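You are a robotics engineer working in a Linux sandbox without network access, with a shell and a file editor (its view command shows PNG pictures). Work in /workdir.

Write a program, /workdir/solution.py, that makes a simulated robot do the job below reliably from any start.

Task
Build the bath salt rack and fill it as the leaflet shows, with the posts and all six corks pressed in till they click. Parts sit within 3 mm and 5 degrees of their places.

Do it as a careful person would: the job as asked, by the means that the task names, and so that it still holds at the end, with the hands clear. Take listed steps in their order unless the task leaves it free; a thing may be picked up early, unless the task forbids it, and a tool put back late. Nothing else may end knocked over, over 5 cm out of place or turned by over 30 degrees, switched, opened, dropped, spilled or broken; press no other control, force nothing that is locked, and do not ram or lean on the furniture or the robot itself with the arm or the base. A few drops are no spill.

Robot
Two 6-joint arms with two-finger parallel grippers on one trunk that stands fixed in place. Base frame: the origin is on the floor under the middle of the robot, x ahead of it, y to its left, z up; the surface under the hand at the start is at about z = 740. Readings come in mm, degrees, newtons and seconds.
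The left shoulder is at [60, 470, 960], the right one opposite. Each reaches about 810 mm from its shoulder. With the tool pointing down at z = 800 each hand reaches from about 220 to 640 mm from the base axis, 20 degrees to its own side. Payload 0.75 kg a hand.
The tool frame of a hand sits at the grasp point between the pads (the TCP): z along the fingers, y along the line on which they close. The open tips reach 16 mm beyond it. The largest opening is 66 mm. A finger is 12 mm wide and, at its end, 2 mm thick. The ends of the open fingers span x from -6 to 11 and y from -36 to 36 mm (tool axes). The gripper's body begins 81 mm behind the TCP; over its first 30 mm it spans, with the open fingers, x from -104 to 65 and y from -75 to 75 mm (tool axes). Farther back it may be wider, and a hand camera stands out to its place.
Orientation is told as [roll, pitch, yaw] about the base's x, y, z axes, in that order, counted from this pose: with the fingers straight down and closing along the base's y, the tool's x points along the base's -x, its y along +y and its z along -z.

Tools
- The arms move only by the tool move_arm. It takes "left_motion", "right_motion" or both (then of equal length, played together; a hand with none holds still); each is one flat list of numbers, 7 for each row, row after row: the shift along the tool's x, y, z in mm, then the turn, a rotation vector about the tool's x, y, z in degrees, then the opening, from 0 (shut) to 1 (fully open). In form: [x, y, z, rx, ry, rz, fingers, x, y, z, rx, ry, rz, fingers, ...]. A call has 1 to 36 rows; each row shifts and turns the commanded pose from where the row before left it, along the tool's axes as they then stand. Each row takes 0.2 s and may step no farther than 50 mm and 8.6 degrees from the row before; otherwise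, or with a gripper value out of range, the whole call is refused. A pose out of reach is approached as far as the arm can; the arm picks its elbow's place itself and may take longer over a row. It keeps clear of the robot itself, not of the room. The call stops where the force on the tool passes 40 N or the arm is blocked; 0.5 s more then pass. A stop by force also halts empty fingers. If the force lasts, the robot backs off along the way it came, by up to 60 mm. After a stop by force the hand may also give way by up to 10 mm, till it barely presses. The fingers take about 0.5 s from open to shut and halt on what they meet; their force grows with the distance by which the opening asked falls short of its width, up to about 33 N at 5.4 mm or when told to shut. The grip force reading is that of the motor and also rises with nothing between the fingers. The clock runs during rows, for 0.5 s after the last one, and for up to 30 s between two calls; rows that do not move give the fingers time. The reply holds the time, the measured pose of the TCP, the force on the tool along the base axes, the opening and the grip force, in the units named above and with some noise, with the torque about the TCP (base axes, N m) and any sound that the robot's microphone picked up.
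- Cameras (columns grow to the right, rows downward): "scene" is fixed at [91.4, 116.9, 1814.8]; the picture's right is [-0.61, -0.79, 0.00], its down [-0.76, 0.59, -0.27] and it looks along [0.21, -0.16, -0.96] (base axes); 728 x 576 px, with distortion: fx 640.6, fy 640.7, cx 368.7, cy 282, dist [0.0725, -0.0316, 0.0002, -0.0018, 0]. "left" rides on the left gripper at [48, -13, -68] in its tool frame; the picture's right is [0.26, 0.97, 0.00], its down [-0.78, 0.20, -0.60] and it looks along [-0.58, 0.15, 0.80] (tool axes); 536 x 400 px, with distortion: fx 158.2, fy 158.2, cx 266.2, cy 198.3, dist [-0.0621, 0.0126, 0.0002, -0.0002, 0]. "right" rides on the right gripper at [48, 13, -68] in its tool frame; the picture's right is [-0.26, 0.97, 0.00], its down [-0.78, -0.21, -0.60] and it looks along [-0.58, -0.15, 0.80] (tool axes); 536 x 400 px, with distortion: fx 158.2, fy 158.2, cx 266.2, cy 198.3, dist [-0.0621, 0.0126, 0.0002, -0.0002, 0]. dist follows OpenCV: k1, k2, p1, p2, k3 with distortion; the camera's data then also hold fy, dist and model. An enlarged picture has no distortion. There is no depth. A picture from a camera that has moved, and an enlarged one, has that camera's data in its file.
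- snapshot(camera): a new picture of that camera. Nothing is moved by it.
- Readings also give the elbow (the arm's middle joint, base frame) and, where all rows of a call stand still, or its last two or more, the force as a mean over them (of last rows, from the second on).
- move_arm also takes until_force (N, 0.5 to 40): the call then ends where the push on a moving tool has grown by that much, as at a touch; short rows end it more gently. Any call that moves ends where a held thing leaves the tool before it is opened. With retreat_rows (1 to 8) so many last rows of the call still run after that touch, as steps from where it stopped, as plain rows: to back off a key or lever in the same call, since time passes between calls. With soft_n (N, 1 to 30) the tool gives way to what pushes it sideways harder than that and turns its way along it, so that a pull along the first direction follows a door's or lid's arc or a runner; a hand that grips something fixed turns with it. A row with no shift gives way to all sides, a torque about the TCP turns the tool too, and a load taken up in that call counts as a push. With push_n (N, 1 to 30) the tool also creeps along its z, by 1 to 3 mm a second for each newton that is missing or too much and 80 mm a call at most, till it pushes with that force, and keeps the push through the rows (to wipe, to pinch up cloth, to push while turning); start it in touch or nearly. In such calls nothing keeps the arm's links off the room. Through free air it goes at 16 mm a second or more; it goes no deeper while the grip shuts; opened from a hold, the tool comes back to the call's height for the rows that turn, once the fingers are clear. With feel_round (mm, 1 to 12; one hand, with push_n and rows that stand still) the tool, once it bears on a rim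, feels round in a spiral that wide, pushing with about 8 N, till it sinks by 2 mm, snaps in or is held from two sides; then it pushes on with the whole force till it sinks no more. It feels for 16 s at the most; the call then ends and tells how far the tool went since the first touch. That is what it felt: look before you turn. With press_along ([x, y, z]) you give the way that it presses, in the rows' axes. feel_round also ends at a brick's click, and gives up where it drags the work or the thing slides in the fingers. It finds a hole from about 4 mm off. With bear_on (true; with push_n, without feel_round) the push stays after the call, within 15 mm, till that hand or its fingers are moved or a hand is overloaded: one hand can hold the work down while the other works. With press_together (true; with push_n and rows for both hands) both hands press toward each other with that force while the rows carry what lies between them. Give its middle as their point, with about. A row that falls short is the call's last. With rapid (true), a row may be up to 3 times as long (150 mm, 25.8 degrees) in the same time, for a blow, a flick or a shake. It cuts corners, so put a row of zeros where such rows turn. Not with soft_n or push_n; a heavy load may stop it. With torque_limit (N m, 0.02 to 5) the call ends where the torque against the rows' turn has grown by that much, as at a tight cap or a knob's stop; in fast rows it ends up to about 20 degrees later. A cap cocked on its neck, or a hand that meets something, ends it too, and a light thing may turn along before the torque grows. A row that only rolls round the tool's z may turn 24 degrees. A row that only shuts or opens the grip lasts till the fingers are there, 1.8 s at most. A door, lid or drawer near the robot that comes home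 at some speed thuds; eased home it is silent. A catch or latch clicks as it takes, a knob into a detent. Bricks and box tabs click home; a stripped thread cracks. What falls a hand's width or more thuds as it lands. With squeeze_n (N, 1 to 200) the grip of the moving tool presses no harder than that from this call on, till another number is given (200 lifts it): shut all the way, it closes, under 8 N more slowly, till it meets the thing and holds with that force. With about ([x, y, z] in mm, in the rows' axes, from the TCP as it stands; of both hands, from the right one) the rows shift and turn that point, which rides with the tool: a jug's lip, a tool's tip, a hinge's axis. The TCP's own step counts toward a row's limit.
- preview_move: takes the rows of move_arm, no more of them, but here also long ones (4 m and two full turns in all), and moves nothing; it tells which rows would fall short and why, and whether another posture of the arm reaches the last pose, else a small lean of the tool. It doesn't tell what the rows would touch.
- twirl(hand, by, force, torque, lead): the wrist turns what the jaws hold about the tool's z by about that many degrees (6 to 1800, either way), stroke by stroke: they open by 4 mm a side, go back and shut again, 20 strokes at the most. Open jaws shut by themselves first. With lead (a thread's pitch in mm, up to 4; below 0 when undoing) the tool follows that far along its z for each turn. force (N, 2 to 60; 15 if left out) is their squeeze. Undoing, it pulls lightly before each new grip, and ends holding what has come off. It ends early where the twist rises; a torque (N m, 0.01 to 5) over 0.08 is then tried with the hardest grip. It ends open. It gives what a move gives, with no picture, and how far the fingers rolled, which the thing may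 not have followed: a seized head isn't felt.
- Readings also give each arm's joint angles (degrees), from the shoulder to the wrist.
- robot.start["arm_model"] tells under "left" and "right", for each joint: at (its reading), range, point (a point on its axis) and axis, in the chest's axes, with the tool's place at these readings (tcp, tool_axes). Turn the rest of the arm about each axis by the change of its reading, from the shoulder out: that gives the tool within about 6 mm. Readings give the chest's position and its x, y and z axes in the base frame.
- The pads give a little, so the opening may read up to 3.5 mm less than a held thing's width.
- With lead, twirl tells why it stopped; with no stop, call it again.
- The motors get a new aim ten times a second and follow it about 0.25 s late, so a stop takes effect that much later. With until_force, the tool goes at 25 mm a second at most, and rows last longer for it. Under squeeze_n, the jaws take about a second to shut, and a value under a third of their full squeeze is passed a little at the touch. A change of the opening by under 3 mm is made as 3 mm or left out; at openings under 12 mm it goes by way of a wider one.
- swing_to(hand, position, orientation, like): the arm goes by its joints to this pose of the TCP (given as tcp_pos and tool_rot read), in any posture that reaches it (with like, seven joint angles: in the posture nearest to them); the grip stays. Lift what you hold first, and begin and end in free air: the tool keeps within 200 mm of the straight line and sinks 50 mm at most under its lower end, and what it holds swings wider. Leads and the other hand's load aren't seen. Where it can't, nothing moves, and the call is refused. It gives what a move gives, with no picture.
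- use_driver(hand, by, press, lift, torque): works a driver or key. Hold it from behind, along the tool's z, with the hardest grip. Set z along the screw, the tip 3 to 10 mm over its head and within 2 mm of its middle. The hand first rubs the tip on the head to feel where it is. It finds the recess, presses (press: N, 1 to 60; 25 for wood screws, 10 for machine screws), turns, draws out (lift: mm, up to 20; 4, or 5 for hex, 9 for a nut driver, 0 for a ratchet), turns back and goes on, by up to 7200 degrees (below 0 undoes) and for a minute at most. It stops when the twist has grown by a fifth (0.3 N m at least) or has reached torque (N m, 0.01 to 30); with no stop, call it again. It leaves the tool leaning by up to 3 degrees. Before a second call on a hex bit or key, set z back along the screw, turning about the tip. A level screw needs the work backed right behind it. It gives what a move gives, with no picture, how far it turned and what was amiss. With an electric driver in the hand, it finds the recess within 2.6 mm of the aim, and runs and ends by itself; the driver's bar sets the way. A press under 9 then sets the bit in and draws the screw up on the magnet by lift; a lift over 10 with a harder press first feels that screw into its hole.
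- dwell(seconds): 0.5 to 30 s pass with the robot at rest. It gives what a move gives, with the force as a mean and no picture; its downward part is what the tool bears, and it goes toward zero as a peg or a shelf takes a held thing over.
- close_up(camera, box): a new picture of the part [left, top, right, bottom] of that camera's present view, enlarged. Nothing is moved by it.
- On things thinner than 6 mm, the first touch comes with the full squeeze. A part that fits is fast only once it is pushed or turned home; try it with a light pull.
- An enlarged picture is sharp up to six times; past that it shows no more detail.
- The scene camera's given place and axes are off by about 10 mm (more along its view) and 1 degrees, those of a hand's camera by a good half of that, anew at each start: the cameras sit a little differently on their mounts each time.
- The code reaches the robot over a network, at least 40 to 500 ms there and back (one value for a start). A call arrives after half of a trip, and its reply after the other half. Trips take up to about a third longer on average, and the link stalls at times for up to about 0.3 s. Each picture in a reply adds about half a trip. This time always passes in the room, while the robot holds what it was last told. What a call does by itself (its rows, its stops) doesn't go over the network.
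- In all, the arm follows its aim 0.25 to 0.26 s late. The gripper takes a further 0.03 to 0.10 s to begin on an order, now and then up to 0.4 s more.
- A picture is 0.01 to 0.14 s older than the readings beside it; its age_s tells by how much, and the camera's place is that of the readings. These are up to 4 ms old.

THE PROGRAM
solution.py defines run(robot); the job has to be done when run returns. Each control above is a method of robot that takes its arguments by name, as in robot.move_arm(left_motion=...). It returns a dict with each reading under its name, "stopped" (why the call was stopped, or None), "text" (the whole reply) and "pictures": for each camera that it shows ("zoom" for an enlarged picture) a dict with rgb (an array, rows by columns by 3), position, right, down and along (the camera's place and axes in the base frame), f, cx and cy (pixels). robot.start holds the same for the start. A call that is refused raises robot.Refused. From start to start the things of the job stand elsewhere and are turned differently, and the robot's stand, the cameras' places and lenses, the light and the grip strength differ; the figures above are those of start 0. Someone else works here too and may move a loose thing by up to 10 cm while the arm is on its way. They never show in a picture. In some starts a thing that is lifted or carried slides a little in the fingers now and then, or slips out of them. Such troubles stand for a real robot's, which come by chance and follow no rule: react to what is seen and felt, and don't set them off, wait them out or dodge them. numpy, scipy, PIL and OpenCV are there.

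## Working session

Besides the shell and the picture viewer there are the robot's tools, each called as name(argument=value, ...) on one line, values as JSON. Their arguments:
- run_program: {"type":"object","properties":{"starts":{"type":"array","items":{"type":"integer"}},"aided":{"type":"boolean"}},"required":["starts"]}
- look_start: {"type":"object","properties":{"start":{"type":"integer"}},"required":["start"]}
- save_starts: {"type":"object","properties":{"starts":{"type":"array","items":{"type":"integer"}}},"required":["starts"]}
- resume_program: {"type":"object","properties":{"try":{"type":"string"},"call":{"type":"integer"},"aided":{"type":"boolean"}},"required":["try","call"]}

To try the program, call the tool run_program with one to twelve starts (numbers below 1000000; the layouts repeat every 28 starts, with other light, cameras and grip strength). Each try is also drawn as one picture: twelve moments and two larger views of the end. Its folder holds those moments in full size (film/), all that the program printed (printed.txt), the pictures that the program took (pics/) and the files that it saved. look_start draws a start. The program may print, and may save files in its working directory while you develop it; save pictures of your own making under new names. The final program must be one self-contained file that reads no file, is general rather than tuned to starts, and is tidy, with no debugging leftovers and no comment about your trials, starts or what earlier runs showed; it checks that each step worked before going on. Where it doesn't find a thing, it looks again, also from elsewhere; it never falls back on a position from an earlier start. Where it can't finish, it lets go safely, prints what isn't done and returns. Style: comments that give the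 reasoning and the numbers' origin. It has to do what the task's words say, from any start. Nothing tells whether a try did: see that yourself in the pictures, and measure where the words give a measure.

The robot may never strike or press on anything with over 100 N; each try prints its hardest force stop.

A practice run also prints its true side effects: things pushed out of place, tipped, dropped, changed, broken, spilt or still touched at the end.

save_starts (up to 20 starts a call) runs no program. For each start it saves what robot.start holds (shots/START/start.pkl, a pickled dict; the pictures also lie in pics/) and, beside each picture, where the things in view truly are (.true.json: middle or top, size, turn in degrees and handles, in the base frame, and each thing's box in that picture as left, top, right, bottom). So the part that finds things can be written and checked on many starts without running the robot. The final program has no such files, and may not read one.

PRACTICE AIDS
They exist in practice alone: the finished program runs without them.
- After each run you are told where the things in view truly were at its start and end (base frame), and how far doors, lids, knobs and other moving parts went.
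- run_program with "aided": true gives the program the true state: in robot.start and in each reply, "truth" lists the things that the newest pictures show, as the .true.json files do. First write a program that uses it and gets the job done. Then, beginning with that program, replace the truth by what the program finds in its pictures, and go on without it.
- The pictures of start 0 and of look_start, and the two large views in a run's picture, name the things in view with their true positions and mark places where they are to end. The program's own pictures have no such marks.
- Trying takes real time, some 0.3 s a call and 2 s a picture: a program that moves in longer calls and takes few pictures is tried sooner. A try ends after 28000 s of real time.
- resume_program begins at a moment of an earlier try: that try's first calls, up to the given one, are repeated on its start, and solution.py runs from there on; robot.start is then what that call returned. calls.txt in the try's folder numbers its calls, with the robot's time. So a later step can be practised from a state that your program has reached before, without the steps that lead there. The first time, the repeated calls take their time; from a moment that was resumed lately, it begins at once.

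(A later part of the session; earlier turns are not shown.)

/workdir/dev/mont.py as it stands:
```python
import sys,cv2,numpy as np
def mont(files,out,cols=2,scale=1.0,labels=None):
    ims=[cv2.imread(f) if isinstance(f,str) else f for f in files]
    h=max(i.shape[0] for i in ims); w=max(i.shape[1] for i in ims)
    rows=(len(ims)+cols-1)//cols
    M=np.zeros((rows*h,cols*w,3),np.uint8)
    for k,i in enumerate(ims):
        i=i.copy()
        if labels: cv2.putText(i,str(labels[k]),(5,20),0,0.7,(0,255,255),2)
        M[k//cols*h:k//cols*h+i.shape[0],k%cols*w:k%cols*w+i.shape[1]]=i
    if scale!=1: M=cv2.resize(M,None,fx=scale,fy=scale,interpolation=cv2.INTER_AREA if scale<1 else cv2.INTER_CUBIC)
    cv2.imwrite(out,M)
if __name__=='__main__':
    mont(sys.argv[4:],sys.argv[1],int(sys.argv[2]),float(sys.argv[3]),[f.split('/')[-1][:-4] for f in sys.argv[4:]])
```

run_program(starts=[168,169,172,174,175,177,179,181,182,186,187,188])

```text
start 168: the program ran to its end; ended at 950 s after 492 calls; force stops 0; side effects: none; picture: runs/039_start168/film.png
truly, at the start (base frame, mm): salt rack foot middle [472.0, -2.0, 750.0], turned -94.0 degrees; rack rail middle [476.0, -310.0, 764.0], turned -89.0 degrees; salt tube middle [449.0, 299.0, 802.0], turned -89.0 degrees; salt tube middle [361.0, 217.0, 802.0], turned -89.0 degrees; salt tube middle [358.0, 377.0, 802.0], turned -89.0 degrees; salt tube middle [451.0, 219.0, 802.0], turned -89.0 degrees; salt tube middle [359.0, 297.0, 802.0], turned -89.0 degrees; salt tube middle [448.0, 379.0, 802.0], turned -89.0 degrees; rack post middle [340.0, -402.0, 792.0], turned -89.0 degrees; rack post middle [400.0, -401.0, 792.0], turned -89.0 degrees; tube cork middle [338.0, -212.0, 762.0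], turned -89.0 degrees; tube cork middle [339.0, -272.0, 762.0], turned -89.0 degrees; tube cork middle [295.0, -347.0, 752.0], turned -168.0 degrees; tube cork middle [398.0, -211.0, 762.0], turned -89.0 degrees; tube cork middle [399.0, -271.0, 762.0], turned -89.0 degrees; tube cork middle [317.0, -148.0, 752.0], turned 152.0 degrees
truly, at the end (base frame, mm): salt rack foot middle [327.0, -20.0, 750.0], turned -90.0 degrees; rack rail middle [326.0, -21.0, 820.0], turned -90.0 degrees; salt tube middle [327.0, 70.0, 807.0], turned 165.0 degrees; salt tube middle [327.0, 33.0, 807.0], turned -179.0 degrees; salt tube middle [326.0, -2.0, 807.0], turned 143.0 degrees; salt tube middle [327.0, -39.0, 807.0], turned 173.0 degrees; salt tube middle [326.0, -74.0, 807.0], turned -167.0 degrees; salt tube middle [326.0, -110.0, 808.0], turned -98.0 degrees; rack post middle [327.0, 100.0, 791.0], turned -115.0 degrees; rack post middle [326.0, -140.0, 791.0], turned -58.0 degrees; tube cork middle [327.0, 33.0, 864.0], turned -150.0 degrees; tube cork middle [327.0, -39.0, 864.0], turned -5.0 degrees; tube cork middle [326.0, -74.0, 864.0], turned 88.0 degrees; tube cork middle [327.0, 70.0, 864.0], turned -154.0 degrees; tube cork middle [326.0, -2.0, 864.0], turned 21.0 degrees; tube cork middle [326.0, -110.0, 864.0], turned 143.0 degrees
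The rack is built and filled.

start 169: the program ran to its end; ended at 1157 s after 562 calls; force stops 0; side effects: none; picture: runs/039_start169/film.png
truly, at the start (base frame, mm): salt rack foot middle [421.0, -59.0, 750.0], turned -91.0 degrees; rack rail middle [437.0, -355.0, 764.0], turned -90.0 degrees; salt tube middle [400.0, 253.0, 802.0], turned -89.0 degrees; salt tube middle [311.0, 171.0, 802.0], turned -89.0 degrees; salt tube middle [308.0, 331.0, 802.0], turned -89.0 degrees; salt tube middle [401.0, 173.0, 802.0], turned -89.0 degrees; salt tube middle [310.0, 251.0, 802.0], turned -89.0 degrees; salt tube middle [398.0, 333.0, 802.0], turned -89.0 degrees; rack post middle [300.0, -445.0, 792.0], turned -90.0 degrees; rack post middle [360.0, -445.0, 792.0], turned -90.0 degrees; tube cork middle [257.0, -419.0, 752.0], turned 53.0 degrees; tube cork middle [255.0, -343.0, 752.0], turned -15.0 degrees; tube cork middle [300.0, -375.0, 762.0], turned -90.0 degrees; tube cork middle [256.0, -233.0, 752.0], turned 64.0 degrees; tube cork middle [335.0, -191.0, 752.0], turned 21.0 degrees; tube cork middle [360.0, -375.0, 762.0], turned -90.0 degrees
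truly, at the end (base frame, mm): salt rack foot middle [284.0, -53.0, 750.0], turned -92.0 degrees; rack rail middle [284.0, -53.0, 820.0], turned -92.0 degrees; salt tube middle [288.0, 37.0, 807.0], turned 163.0 degrees; salt tube middle [287.0, 1.0, 807.0], turned 163.0 degrees; salt tube middle [285.0, -35.0, 807.0], turned 148.0 degrees; salt tube middle [285.0, -71.0, 807.0], turned 163.0 degrees; salt tube middle [283.0, -107.0, 807.0], turned -165.0 degrees; salt tube middle [281.0, -142.0, 807.0], turned -76.0 degrees; rack post middle [289.0, 67.0, 791.0], turned 64.0 degrees; rack post middle [280.0, -173.0, 791.0], turned -51.0 degrees; tube cork middle [283.0, -107.0, 864.0], turned 15.0 degrees; tube cork middle [287.0, 1.0, 864.0], turned -70.0 degrees; tube cork middle [285.0, -35.0, 864.0], turned 179.0 degrees; tube cork middle [288.0, 37.0, 864.0], turned 57.0 degrees; tube cork middle [281.0, -142.0, 864.0], turned -140.0 degrees; tube cork middle [285.0, -71.0, 864.0], turned -172.0 degrees
The rack is built and filled.

start 172: the program ran to its end; ended at 1161 s after 537 calls; force stops 0; side effects: none; picture: runs/039_start172/film.png
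truly, at the start (base frame, mm): salt rack foot middle [446.0, -1.0, 750.0], turned -83.0 degrees; rack rail middle [487.0, -305.0, 764.0], turned -90.0 degrees; salt tube middle [458.0, 298.0, 802.0], turned -91.0 degrees; salt tube middle [366.0, 220.0, 802.0], turned -91.0 degrees; salt tube middle [370.0, 380.0, 802.0], turned -91.0 degrees; salt tube middle [456.0, 218.0, 802.0], turned -91.0 degrees; salt tube middle [368.0, 300.0, 802.0], turned -91.0 degrees; salt tube middle [460.0, 378.0, 802.0], turned -91.0 degrees; rack post middle [350.0, -395.0, 792.0], turned -90.0 degrees; rack post middle [410.0, -395.0, 792.0], turned -90.0 degrees; tube cork middle [306.0, -201.0, 752.0], turned 3.0 degrees; tube cork middle [357.0, -143.0, 753.0], turned 179.0 degrees; tube cork middle [350.0, -325.0, 762.0], turned -90.0 degrees; tube cork middle [410.0, -205.0, 762.0], turned -90.0 degrees; tube cork middle [304.0, -311.0, 752.0], turned -29.0 degrees; tube cork middle [410.0, -325.0, 762.0], turned -90.0 degrees
truly, at the end (base frame, mm): salt rack foot middle [327.0, -22.0, 750.0], turned -91.0 degrees; rack rail middle [326.0, -22.0, 820.0], turned -91.0 degrees; salt tube middle [327.0, 69.0, 807.0], turned 164.0 degrees; salt tube middle [328.0, 32.0, 807.0], turned 179.0 degrees; salt tube middle [327.0, -3.0, 807.0], turned 149.0 degrees; salt tube middle [327.0, -39.0, 807.0], turned 165.0 degrees; salt tube middle [326.0, -76.0, 807.0], turned -167.0 degrees; salt tube middle [325.0, -111.0, 808.0], turned 165.0 degrees; rack post middle [328.0, 98.0, 791.0], turned -112.0 degrees; rack post middle [325.0, -142.0, 791.0], turned -59.0 degrees; tube cork middle [327.0, 69.0, 864.0], turned -85.0 degrees; tube cork middle [326.0, -111.0, 864.0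], turned -104.0 degrees; tube cork middle [327.0, -39.0, 864.0], turned -140.0 degrees; tube cork middle [328.0, 32.0, 864.0], turned 174.0 degrees; tube cork middle [327.0, -3.0, 864.0], turned -93.0 degrees; tube cork middle [326.0, -76.0, 864.0], turned -21.0 degrees
The rack is built and filled.

start 174: the program ran to its end; ended at 992 s after 455 calls; force stops 0; side effects: none; picture: runs/039_start174/film.png
truly, at the start (base frame, mm): salt rack foot middle [370.0, -94.0, 750.0], turned -115.0 degrees; rack rail middle [435.0, -413.0, 764.0], turned -90.0 degrees; salt tube middle [404.0, 193.0, 802.0], turned -90.0 degrees; salt tube middle [314.0, 113.0, 802.0], turned -90.0 degrees; salt tube middle [314.0, 273.0, 802.0], turned -90.0 degrees; salt tube middle [404.0, 113.0, 802.0], turned -90.0 degrees; salt tube middle [314.0, 193.0, 802.0], turned -90.0 degrees; salt tube middle [404.0, 273.0, 802.0], turned -90.0 degrees; rack post middle [298.0, -504.0, 792.0], turned -90.0 degrees; rack post middle [358.0, -504.0, 792.0], turned -90.0 degrees; tube cork middle [297.0, -314.0, 762.0], turned -90.0 degrees; tube cork middle [297.0, -374.0, 762.0], turned -90.0 degrees; tube cork middle [254.0, -470.0, 752.0], turned 58.0 degrees; tube cork middle [357.0, -314.0, 762.0], turned -90.0 degrees; tube cork middle [357.0, -374.0, 762.0], turned -90.0 degrees; tube cork middle [358.0, -434.0, 762.0], turned -90.0 degrees
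truly, at the end (base frame, mm): salt rack foot middle [278.0, -95.0, 750.0], turned -91.0 degrees; rack rail middle [278.0, -95.0, 820.0], turned -91.0 degrees; salt tube middle [281.0, -4.0, 807.0], turned 167.0 degrees; salt tube middle [280.0, -40.0, 807.0], turned 165.0 degrees; salt tube middle [279.0, -76.0, 807.0], turned 163.0 degrees; salt tube middle [277.0, -112.0, 807.0], turned -166.0 degrees; salt tube middle [277.0, -148.0, 808.0], turned -163.0 degrees; salt tube middle [276.0, -184.0, 807.0], turned 135.0 degrees; rack post middle [280.0, 25.0, 791.0], turned -86.0 degrees; rack post middle [275.0, -215.0, 791.0], turned -36.0 degrees; tube cork middle [280.0, -40.0, 864.0], turned -120.0 degrees; tube cork middle [277.0, -112.0, 864.0], turned -114.0 degrees; tube cork middle [276.0, -184.0, 864.0], turned 27.0 degrees; tube cork middle [281.0, -4.0, 864.0], turned -16.0 degrees; tube cork middle [279.0, -76.0, 864.0], turned 0.0 degrees; tube cork middle [277.0, -148.0, 864.0], turned -151.0 degrees
The rack is built and filled.

start 175: the program ran to its end; ended at 1327 s after 550 calls; force stops 0; side effects: none; picture: runs/039_start175/film.png
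truly, at the start (base frame, mm): salt rack foot middle [446.0, -8.0, 750.0], turned -94.0 degrees; rack rail middle [480.0, -315.0, 764.0], turned -93.0 degrees; salt tube middle [463.0, 306.0, 802.0], turned -91.0 degrees; salt tube middle [372.0, 228.0, 802.0], turned -91.0 degrees; salt tube middle [375.0, 387.0, 802.0], turned -91.0 degrees; salt tube middle [462.0, 226.0, 802.0], turned -91.0 degrees; salt tube middle [373.0, 308.0, 802.0], turned -91.0 degrees; salt tube middle [465.0, 386.0, 802.0], turned -91.0 degrees; rack post middle [339.0, -398.0, 792.0], turned -93.0 degrees; rack post middle [399.0, -401.0, 792.0], turned -93.0 degrees; tube cork middle [305.0, -200.0, 752.0], turned 1.0 degrees; tube cork middle [339.0, -145.0, 752.0], turned -176.0 degrees; tube cork middle [342.0, -328.0, 762.0], turned -93.0 degrees; tube cork middle [379.0, -223.0, 761.0], turned 72.0 degrees; tube cork middle [405.0, -271.0, 762.0], turned -93.0 degrees; tube cork middle [402.0, -331.0, 762.0], turned -93.0 degrees
truly, at the end (base frame, mm): salt rack foot middle [328.0, -28.0, 750.0], turned -90.0 degrees; rack rail middle [328.0, -29.0, 820.0], turned -90.0 degrees; salt tube middle [328.0, 61.0, 807.0], turned 167.0 degrees; salt tube middle [329.0, 26.0, 807.0], turned 166.0 degrees; salt tube middle [328.0, -10.0, 807.0], turned 157.0 degrees; salt tube middle [329.0, -46.0, 807.0], turned 166.0 degrees; salt tube middle [328.0, -82.0, 807.0], turned 172.0 degrees; salt tube middle [328.0, -117.0, 808.0], turned -74.0 degrees; rack post middle [328.0, 92.0, 791.0], turned -112.0 degrees; rack post middle [328.0, -148.0, 791.0], turned -33.0 degrees; tube cork middle [328.0, 61.0, 864.0], turned -40.0 degrees; tube cork middle [328.0, -118.0, 864.0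], turned 164.0 degrees; tube cork middle [329.0, -46.0, 864.0], turned -111.0 degrees; tube cork middle [329.0, 26.0, 864.0], turned 22.0 degrees; tube cork middle [328.0, -10.0, 864.0], turned -14.0 degrees; tube cork middle [328.0, -82.0, 864.0], turned -14.0 degrees
The rack is built and filled.

start 177: the program ran to its end; ended at 1175 s after 511 calls; force stops 0; side effects: none; picture: runs/039_start177/film.png
truly, at the start (base frame, mm): salt rack foot middle [468.0, 80.0, 750.0], turned -83.0 degrees; rack rail middle [522.0, -204.0, 764.0], turned -89.0 degrees; salt tube middle [503.0, 395.0, 802.0], turned -89.0 degrees; salt tube middle [415.0, 313.0, 802.0], turned -89.0 degrees; salt tube middle [412.0, 473.0, 802.0], turned -89.0 degrees; salt tube middle [505.0, 315.0, 802.0], turned -89.0 degrees; salt tube middle [413.0, 393.0, 802.0], turned -89.0 degrees; salt tube middle [502.0, 475.0, 802.0], turned -89.0 degrees; rack post middle [387.0, -297.0, 792.0], turned -89.0 degrees; rack post middle [447.0, -296.0, 792.0], turned -89.0 degrees; tube cork middle [371.0, -61.0, 752.0], turned -54.0 degrees; tube cork middle [385.0, -167.0, 762.0], turned -89.0 degrees; tube cork middle [386.0, -227.0, 762.0], turned -89.0 degrees; tube cork middle [412.0, -120.0, 761.0], turned -75.0 degrees; tube cork middle [445.0, -166.0, 762.0], turned -89.0 degrees; tube cork middle [446.0, -226.0, 762.0], turned -89.0 degrees
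truly, at the end (base frame, mm): salt rack foot middle [372.0, 75.0, 750.0], turned -89.0 degrees; rack rail middle [372.0, 75.0, 820.0], turned -89.0 degrees; salt tube middle [371.0, 165.0, 807.0], turned 111.0 degrees; salt tube middle [372.0, 130.0, 807.0], turned 151.0 degrees; salt tube middle [372.0, 93.0, 807.0], turned 148.0 degrees; salt tube middle [373.0, 58.0, 807.0], turned 168.0 degrees; salt tube middle [373.0, 21.0, 807.0], turned 153.0 degrees; salt tube middle [374.0, -14.0, 807.0], turned 156.0 degrees; rack post middle [370.0, 195.0, 791.0], turned -159.0 degrees; rack post middle [374.0, -45.0, 791.0], turned -88.0 degrees; tube cork middle [374.0, -14.0, 864.0], turned -40.0 degrees; tube cork middle [372.0, 93.0, 864.0], turned -152.0 degrees; tube cork middle [373.0, 21.0, 864.0], turned -167.0 degrees; tube cork middle [371.0, 165.0, 864.0], turned -9.0 degrees; tube cork middle [372.0, 130.0, 864.0], turned 166.0 degrees; tube cork middle [373.0, 58.0, 864.0], turned -142.0 degrees
The rack is built and filled.

start 179: the program ran to its end; ended at 1062 s after 514 calls; force stops 0; side effects: none; picture: runs/039_start179/film.png
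truly, at the start (base frame, mm): salt rack foot middle [537.0, -9.0, 750.0], turned -81.0 degrees; rack rail middle [587.0, -305.0, 764.0], turned -90.0 degrees; salt tube middle [565.0, 285.0, 802.0], turned -90.0 degrees; salt tube middle [475.0, 205.0, 802.0], turned -90.0 degrees; salt tube middle [475.0, 365.0, 802.0], turned -90.0 degrees; salt tube middle [565.0, 205.0, 802.0], turned -90.0 degrees; salt tube middle [565.0, 365.0, 802.0], turned -90.0 degrees; rack post middle [450.0, -395.0, 792.0], turned -90.0 degrees; rack post middle [510.0, -395.0, 792.0], turned -90.0 degrees; tube cork middle [444.0, -137.0, 752.0], turned 104.0 degrees; tube cork middle [404.0, -265.0, 752.0], turned -81.0 degrees; tube cork middle [450.0, -325.0, 762.0], turned -90.0 degrees; tube cork middle [510.0, -205.0, 762.0], turned -90.0 degrees; tube cork middle [510.0, -265.0, 762.0], turned -90.0 degrees; tube cork middle [510.0, -325.0, 762.0], turned -90.0 degrees; cork and rail board middle [520.0, -305.0, 751.0], turned -90.0 degrees
truly, at the end (base frame, mm): salt rack foot middle [428.0, -30.0, 750.0], turned -93.0 degrees; rack rail middle [427.0, -30.0, 820.0], turned -93.0 degrees; salt tube middle [432.0, 59.0, 807.0], turned -167.0 degrees; salt tube middle [430.0, 24.0, 807.0], turned -155.0 degrees; salt tube middle [429.0, -12.0, 807.0], turned 175.0 degrees; salt tube middle [428.0, -48.0, 807.0], turned -167.0 degrees; salt tube middle [426.0, -84.0, 807.0], turned -177.0 degrees; salt tube middle [424.0, -119.0, 807.0], turned 163.0 degrees; rack post middle [433.0, 90.0, 791.0], turned 8.0 degrees; rack post middle [422.0, -150.0, 791.0], turned -90.0 degrees; tube cork middle [424.0, -119.0, 864.0], turned -81.0 degrees; tube cork middle [430.0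, 24.0, 864.0], turned 8.0 degrees; tube cork middle [428.0, -48.0, 864.0], turned 27.0 degrees; tube cork middle [432.0, 59.0, 864.0], turned -136.0 degrees; tube cork middle [429.0, -12.0, 864.0], turned -53.0 degrees; tube cork middle [426.0, -84.0, 864.0], turned 39.0 degrees
The rack is built and filled.

start 181: the program ran to its end; ended at 1199 s after 527 calls; force stops 0; side effects: none; picture: runs/039_start181/film.png
truly, at the start (base frame, mm): salt rack foot middle [379.0, -47.0, 750.0], turned -71.0 degrees; rack rail middle [437.0, -355.0, 764.0], turned -90.0 degrees; salt tube middle [415.0, 235.0, 802.0], turned -90.0 degrees; salt tube middle [325.0, 155.0, 802.0], turned -90.0 degrees; salt tube middle [325.0, 315.0, 802.0], turned -90.0 degrees; salt tube middle [415.0, 155.0, 802.0], turned -90.0 degrees; salt tube middle [325.0, 235.0, 802.0], turned -90.0 degrees; salt tube middle [415.0, 315.0, 802.0], turned -90.0 degrees; rack post middle [300.0, -445.0, 792.0], turned -90.0 degrees; rack post middle [360.0, -445.0, 792.0], turned -90.0 degrees; tube cork middle [257.0, -348.0, 752.0], turned 175.0 degrees; tube cork middle [260.0, -246.0, 752.0], turned -92.0 degrees; tube cork middle [246.0, -435.0, 753.0], turned 150.0 degrees; tube cork middle [368.0, -175.0, 752.0], turned 44.0 degrees; tube cork middle [360.0, -315.0, 762.0], turned -90.0 degrees; tube cork middle [360.0, -375.0, 762.0], turned -90.0 degrees
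truly, at the end (base frame, mm): salt rack foot middle [275.0, -51.0, 750.0], turned -90.0 degrees; rack rail middle [275.0, -51.0, 820.0], turned -91.0 degrees; salt tube middle [276.0, 40.0, 807.0], turned 166.0 degrees; salt tube middle [276.0, 4.0, 807.0], turned 169.0 degrees; salt tube middle [276.0, -32.0, 807.0], turned 165.0 degrees; salt tube middle [276.0, -68.0, 807.0], turned 165.0 degrees; salt tube middle [275.0, -104.0, 807.0], turned -177.0 degrees; salt tube middle [276.0, -140.0, 808.0], turned 162.0 degrees; rack post middle [276.0, 69.0, 791.0], turned -89.0 degrees; rack post middle [275.0, -171.0, 791.0], turned -44.0 degrees; tube cork middle [276.0, -32.0, 864.0], turned 103.0 degrees; tube cork middle [276.0, 40.0, 864.0], turned -129.0 degrees; tube cork middle [275.0, -104.0, 864.0], turned -37.0 degrees; tube cork middle [276.0, -140.0, 864.0], turned 154.0 degrees; tube cork middle [276.0, 4.0, 864.0], turned 139.0 degrees; tube cork middle [276.0, -68.0, 864.0], turned 165.0 degrees
The rack is built and filled.

start 182: the program ran to its end; ended at 1031 s after 514 calls; force stops 0; side effects: none; picture: runs/039_start182/film.png
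truly, at the start (base frame, mm): salt rack foot middle [401.0, -52.0, 750.0], turned 135.0 degrees; rack rail middle [487.0, -355.0, 764.0], turned -90.0 degrees; salt tube middle [451.0, 237.0, 802.0], turned -89.0 degrees; salt tube middle [362.0, 156.0, 802.0], turned -89.0 degrees; salt tube middle [360.0, 316.0, 802.0], turned -89.0 degrees; salt tube middle [452.0, 157.0, 802.0], turned -89.0 degrees; salt tube middle [361.0, 236.0, 802.0], turned -89.0 degrees; salt tube middle [450.0, 317.0, 802.0], turned -89.0 degrees; rack post middle [350.0, -445.0, 792.0], turned -90.0 degrees; rack post middle [410.0, -445.0, 792.0], turned -90.0 degrees; tube cork middle [358.0, -194.0, 753.0], turned 0.0 degrees; tube cork middle [350.0, -315.0, 762.0], turned -90.0 degrees; tube cork middle [307.0, -378.0, 752.0], turned -145.0 degrees; tube cork middle [410.0, -255.0, 762.0], turned -90.0 degrees; tube cork middle [410.0, -315.0, 762.0], turned -90.0 degrees; tube cork middle [410.0, -375.0, 762.0], turned -90.0 degrees
truly, at the end (base frame, mm): salt rack foot middle [326.0, -45.0, 750.0], turned 91.0 degrees; rack rail middle [325.0, -46.0, 820.0], turned -89.0 degrees; salt tube middle [327.0, -136.0, 808.0], turned -167.0 degrees; salt tube middle [327.0, -99.0, 808.0], turned -153.0 degrees; salt tube middle [325.0, -63.0, 807.0], turned 166.0 degrees; salt tube middle [326.0, -27.0, 807.0], turned 153.0 degrees; salt tube middle [325.0, 9.0, 807.0], turned 136.0 degrees; salt tube middle [325.0, 45.0, 807.0], turned 150.0 degrees; rack post middle [324.0, 75.0, 791.0], turned -120.0 degrees; rack post middle [327.0, -165.0, 791.0], turned 92.0 degrees; tube cork middle [327.0, -136.0, 864.0], turned 68.0 degrees; tube cork middle [325.0, 9.0, 864.0],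 turned -134.0 degrees; tube cork middle [327.0, -99.0, 864.0], turned 133.0 degrees; tube cork middle [325.0, 45.0, 864.0], turned 150.0 degrees; tube cork middle [326.0, -27.0, 864.0], turned -29.0 degrees; tube cork middle [325.0, -63.0, 864.0], turned 36.0 degrees
The rack is built and filled.

start 186: the program ran to its end; ended at 1105 s after 550 calls; force stops 0; side effects: none; picture: runs/039_start186/film.png
truly, at the start (base frame, mm): salt rack foot middle [503.0, 37.0, 750.0], turned -91.0 degrees; rack rail middle [537.0, -255.0, 764.0], turned -90.0 degrees; salt tube middle [503.0, 325.0, 802.0], turned -92.0 degrees; salt tube middle [410.0, 248.0, 802.0], turned -92.0 degrees; salt tube middle [417.0, 408.0, 802.0], turned -92.0 degrees; salt tube middle [500.0, 245.0, 802.0], turned -92.0 degrees; salt tube middle [413.0, 328.0, 802.0], turned -92.0 degrees; salt tube middle [507.0, 405.0, 802.0], turned -92.0 degrees; rack post middle [400.0, -345.0, 792.0], turned -90.0 degrees; rack post middle [460.0, -345.0, 792.0], turned -90.0 degrees; tube cork middle [400.0, -155.0, 762.0], turned -90.0 degrees; tube cork middle [360.0, -110.0, 752.0], turned 34.0 degrees; tube cork middle [344.0, -244.0, 753.0], turned -108.0 degrees; tube cork middle [460.0, -155.0, 762.0], turned -90.0 degrees; tube cork middle [417.0, -110.0, 752.0], turned -55.0 degrees; tube cork middle [460.0, -275.0, 762.0], turned -90.0 degrees
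truly, at the end (base frame, mm): salt rack foot middle [369.0, 19.0, 750.0], turned -91.0 degrees; rack rail middle [369.0, 19.0, 820.0], turned -91.0 degrees; salt tube middle [370.0, 109.0, 807.0], turned 168.0 degrees; salt tube middle [371.0, 74.0, 807.0], turned 164.0 degrees; salt tube middle [370.0, 37.0, 807.0], turned 156.0 degrees; salt tube middle [370.0, 1.0, 807.0], turned 177.0 degrees; salt tube middle [368.0, -35.0, 807.0], turned 141.0 degrees; salt tube middle [368.0, -70.0, 808.0], turned 164.0 degrees; rack post middle [372.0, 139.0, 791.0], turned 32.0 degrees; rack post middle [367.0, -101.0, 791.0], turned -75.0 degrees; tube cork middle [370.0, 37.0, 864.0], turned -153.0 degrees; tube cork middle [368.0, -70.0, 864.0], turned 102.0 degrees; tube cork middle [370.0, 109.0, 864.0], turned 62.0 degrees; tube cork middle [371.0, 74.0, 864.0], turned -30.0 degrees; tube cork middle [368.0, -35.0, 864.0], turned -67.0 degrees; tube cork middle [370.0, 1.0, 864.0], turned 10.0 degrees
The rack is built and filled.

start 187: the program ran to its end; ended at 1103 s after 533 calls; force stops 0; side effects: none; picture: runs/039_start187/film.png
truly, at the start (base frame, mm): salt rack foot middle [471.0, -65.0, 750.0], turned -92.0 degrees; rack rail middle [487.0, -355.0, 764.0], turned -90.0 degrees; salt tube middle [447.0, 223.0, 802.0], turned -88.0 degrees; salt tube middle [359.0, 141.0, 802.0], turned -88.0 degrees; salt tube middle [355.0, 301.0, 802.0], turned -88.0 degrees; salt tube middle [449.0, 143.0, 802.0], turned -88.0 degrees; salt tube middle [357.0, 221.0, 802.0], turned -88.0 degrees; salt tube middle [445.0, 303.0, 802.0], turned -88.0 degrees; rack post middle [350.0, -445.0, 792.0], turned -90.0 degrees; rack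 post middle [410.0, -445.0, 792.0], turned -90.0 degrees; tube cork middle [292.0, -251.0, 753.0], turned -93.0 degrees; tube cork middle [308.0, -373.0, 752.0], turned -68.0 degrees; tube cork middle [315.0, -187.0, 752.0], turned 111.0 degrees; tube cork middle [410.0, -255.0, 762.0], turned -90.0 degrees; tube cork middle [410.0, -315.0, 762.0], turned -90.0 degrees; tube cork middle [310.0, -423.0, 752.0], turned 172.0 degrees
truly, at the end (base frame, mm): salt rack foot middle [328.0, -66.0, 750.0], turned -91.0 degrees; rack rail middle [328.0, -66.0, 820.0], turned -90.0 degrees; salt tube middle [328.0, 24.0, 807.0], turned -178.0 degrees; salt tube middle [327.0, -12.0, 807.0], turned 166.0 degrees; salt tube middle [329.0, -48.0, 807.0], turned 166.0 degrees; salt tube middle [328.0, -84.0, 807.0], turned -172.0 degrees; salt tube middle [328.0, -120.0, 808.0], turned -64.0 degrees; salt tube middle [328.0, -156.0, 807.0], turned -51.0 degrees; rack post middle [329.0, 54.0, 791.0], turned -90.0 degrees; rack post middle [327.0, -186.0, 791.0], turned -60.0 degrees; tube cork middle [328.0, -156.0, 864.0], turned -20.0 degrees; tube cork middle [329.0, -48.0, 864.0], turned -164.0 degrees; tube cork middle [328.0, -120.0, 864.0], turned 132.0 degrees; tube cork middle [328.0, 24.0, 864.0], turned -26.0 degrees; tube cork middle [327.0, -12.0, 864.0], turned 8.0 degrees; tube cork middle [328.0, -84.0, 864.0], turned 70.0 degrees
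The rack is built and filled.

start 188: the program ran to its end; ended at 1041 s after 496 calls; force stops 0; side effects: none; picture: runs/039_start188/film.png
truly, at the start (base frame, mm): salt rack foot middle [520.0, -19.0, 750.0], turned -63.0 degrees; rack rail middle [587.0, -305.0, 764.0], turned -90.0 degrees; salt tube middle [547.0, 282.0, 802.0], turned -90.0 degrees; salt tube middle [456.0, 203.0, 802.0], turned -90.0 degrees; salt tube middle [457.0, 363.0, 802.0], turned -90.0 degrees; salt tube middle [546.0, 202.0, 802.0], turned -90.0 degrees; salt tube middle [457.0, 283.0, 802.0], turned -90.0 degrees; salt tube middle [547.0, 362.0, 802.0], turned -90.0 degrees; rack post middle [450.0, -395.0, 792.0], turned -90.0 degrees; rack post middle [510.0, -395.0, 792.0], turned -90.0 degrees; tube cork middle [450.0, -205.0, 762.0], turned -90.0 degrees; tube cork middle [398.0, -312.0, 752.0], turned -34.0 degrees; tube cork middle [408.0, -377.0, 752.0], turned 31.0 degrees; tube cork middle [510.0, -205.0, 762.0], turned -90.0 degrees; tube cork middle [510.0, -265.0, 762.0], turned -90.0 degrees; tube cork middle [510.0, -325.0, 762.0], turned -90.0 degrees
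truly, at the end (base frame, mm): salt rack foot middle [425.0, -25.0, 750.0], turned -90.0 degrees; rack rail middle [425.0, -24.0, 820.0], turned -90.0 degrees; salt tube middle [425.0, 65.0, 807.0], turned -165.0 degrees; salt tube middle [425.0, 29.0, 807.0], turned -172.0 degrees; salt tube middle [426.0, -7.0, 807.0], turned 169.0 degrees; salt tube middle [425.0, -43.0, 807.0], turned -171.0 degrees; salt tube middle [424.0, -78.0, 807.0], turned -165.0 degrees; salt tube middle [425.0, -114.0, 807.0], turned -43.0 degrees; rack post middle [425.0, 95.0, 791.0], turned -126.0 degrees; rack post middle [425.0, -145.0, 791.0], turned -89.0 degrees; tube cork middle [426.0, -7.0, 864.0], turned 169.0 degrees; tube cork middle [425.0, 65.0, 864.0], turned -140.0 degrees; tube cork middle [425.0, -114.0, 864.0], turned -28.0 degrees; tube cork middle [425.0, 29.0, 864.0], turned -112.0 degrees; tube cork middle [425.0, -43.0, 864.0], turned -40.0 degrees; tube cork middle [424.0, -78.0, 864.0], turned -150.0 degrees
The rack is built and filled.
```

```bash
cd /workdir && cp solution.py /workdir/dev/solution_039.py && ls runs/039_start182 runs/039_start182/film && md5sum solution.py
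```

```text
runs/039_start182:
calls.txt
film
film.png
pics
printed.txt
solution.py

runs/039_start182/film:
00_0s.png
01_42s.png
02_69s.png
03_121s.png
04_176s.png
05_252s.png
06_324s.png
07_453s.png
08_630s.png
09_821s.png
10_911s.png
11_1031s.png
1f3c6b2a2ba6a17192f83c8b7f0cd467  solution.py
```

View /workdir/runs/039_start182/film.png

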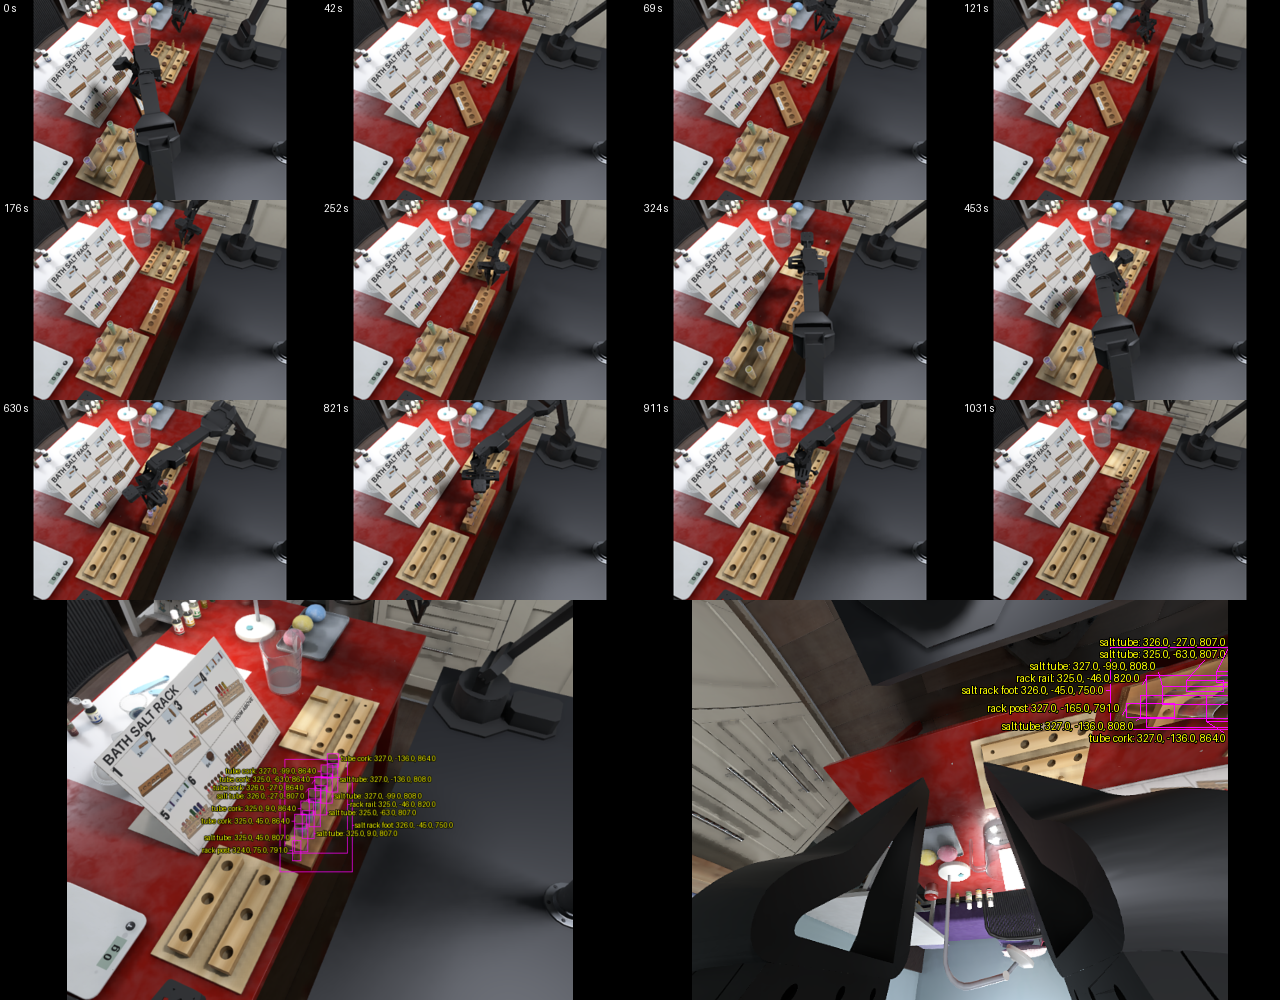

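```bash
cd /workdir && for s in 168 169 175 179 182 188; do ls runs/039_start$s/pics/*.png | tail -3 | tr '\n' ' '; echo; done; for s in 168 169 172 174 175 177 179 181 182 186 187 188; do echo -n "$s clicks: "; grep -ci "snap\b\|heard" runs/039_start$s/calls.txt; done; tail -5 runs/039_start168/calls.txt | cut -c1-250
```

```text
runs/039_start168/pics/526_zoom.png runs/039_start168/pics/527_right.png runs/039_start168/pics/532_zoom.png 
runs/039_start169/pics/573_zoom.png runs/039_start169/pics/586_zoom.png runs/039_start169/pics/603_zoom.png 
runs/039_start175/pics/587_zoom.png runs/039_start175/pics/588_right.png runs/039_start175/pics/590_zoom.png 
runs/039_start179/pics/532_right.png runs/039_start179/pics/535_zoom.png runs/039_start179/pics/552_zoom.png 
runs/039_start182/pics/552_zoom.png runs/039_start182/pics/553_right.png runs/039_start182/pics/555_zoom.png 
runs/039_start188/pics/518_right.png runs/039_start188/pics/520_zoom.png runs/039_start188/pics/538_zoom.png 
168 clicks: 0
169 clicks: 0
172 clicks: 0
174 clicks: 0
175 clicks: 0
177 clicks: 0
179 clicks: 0
181 clicks: 0
182 clicks: 0
186 clicks: 0
187 clicks: 0
188 clicks: 0
488 940.6 s move_arm
489 941.6 s move_arm
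490 943.0 s move_arm
491 945.2 s move_arm
492 949.6 s move_arm
```

```bash
cd /workdir && F=""; for s in 168 169 175 179 182 188; do F="$F $(ls runs/039_start$s/pics/*_right.png | tail -1)"; done; python3 dev/mont.py /tmp/m.png 3 0.9 $F
```

```text
(no output)
```

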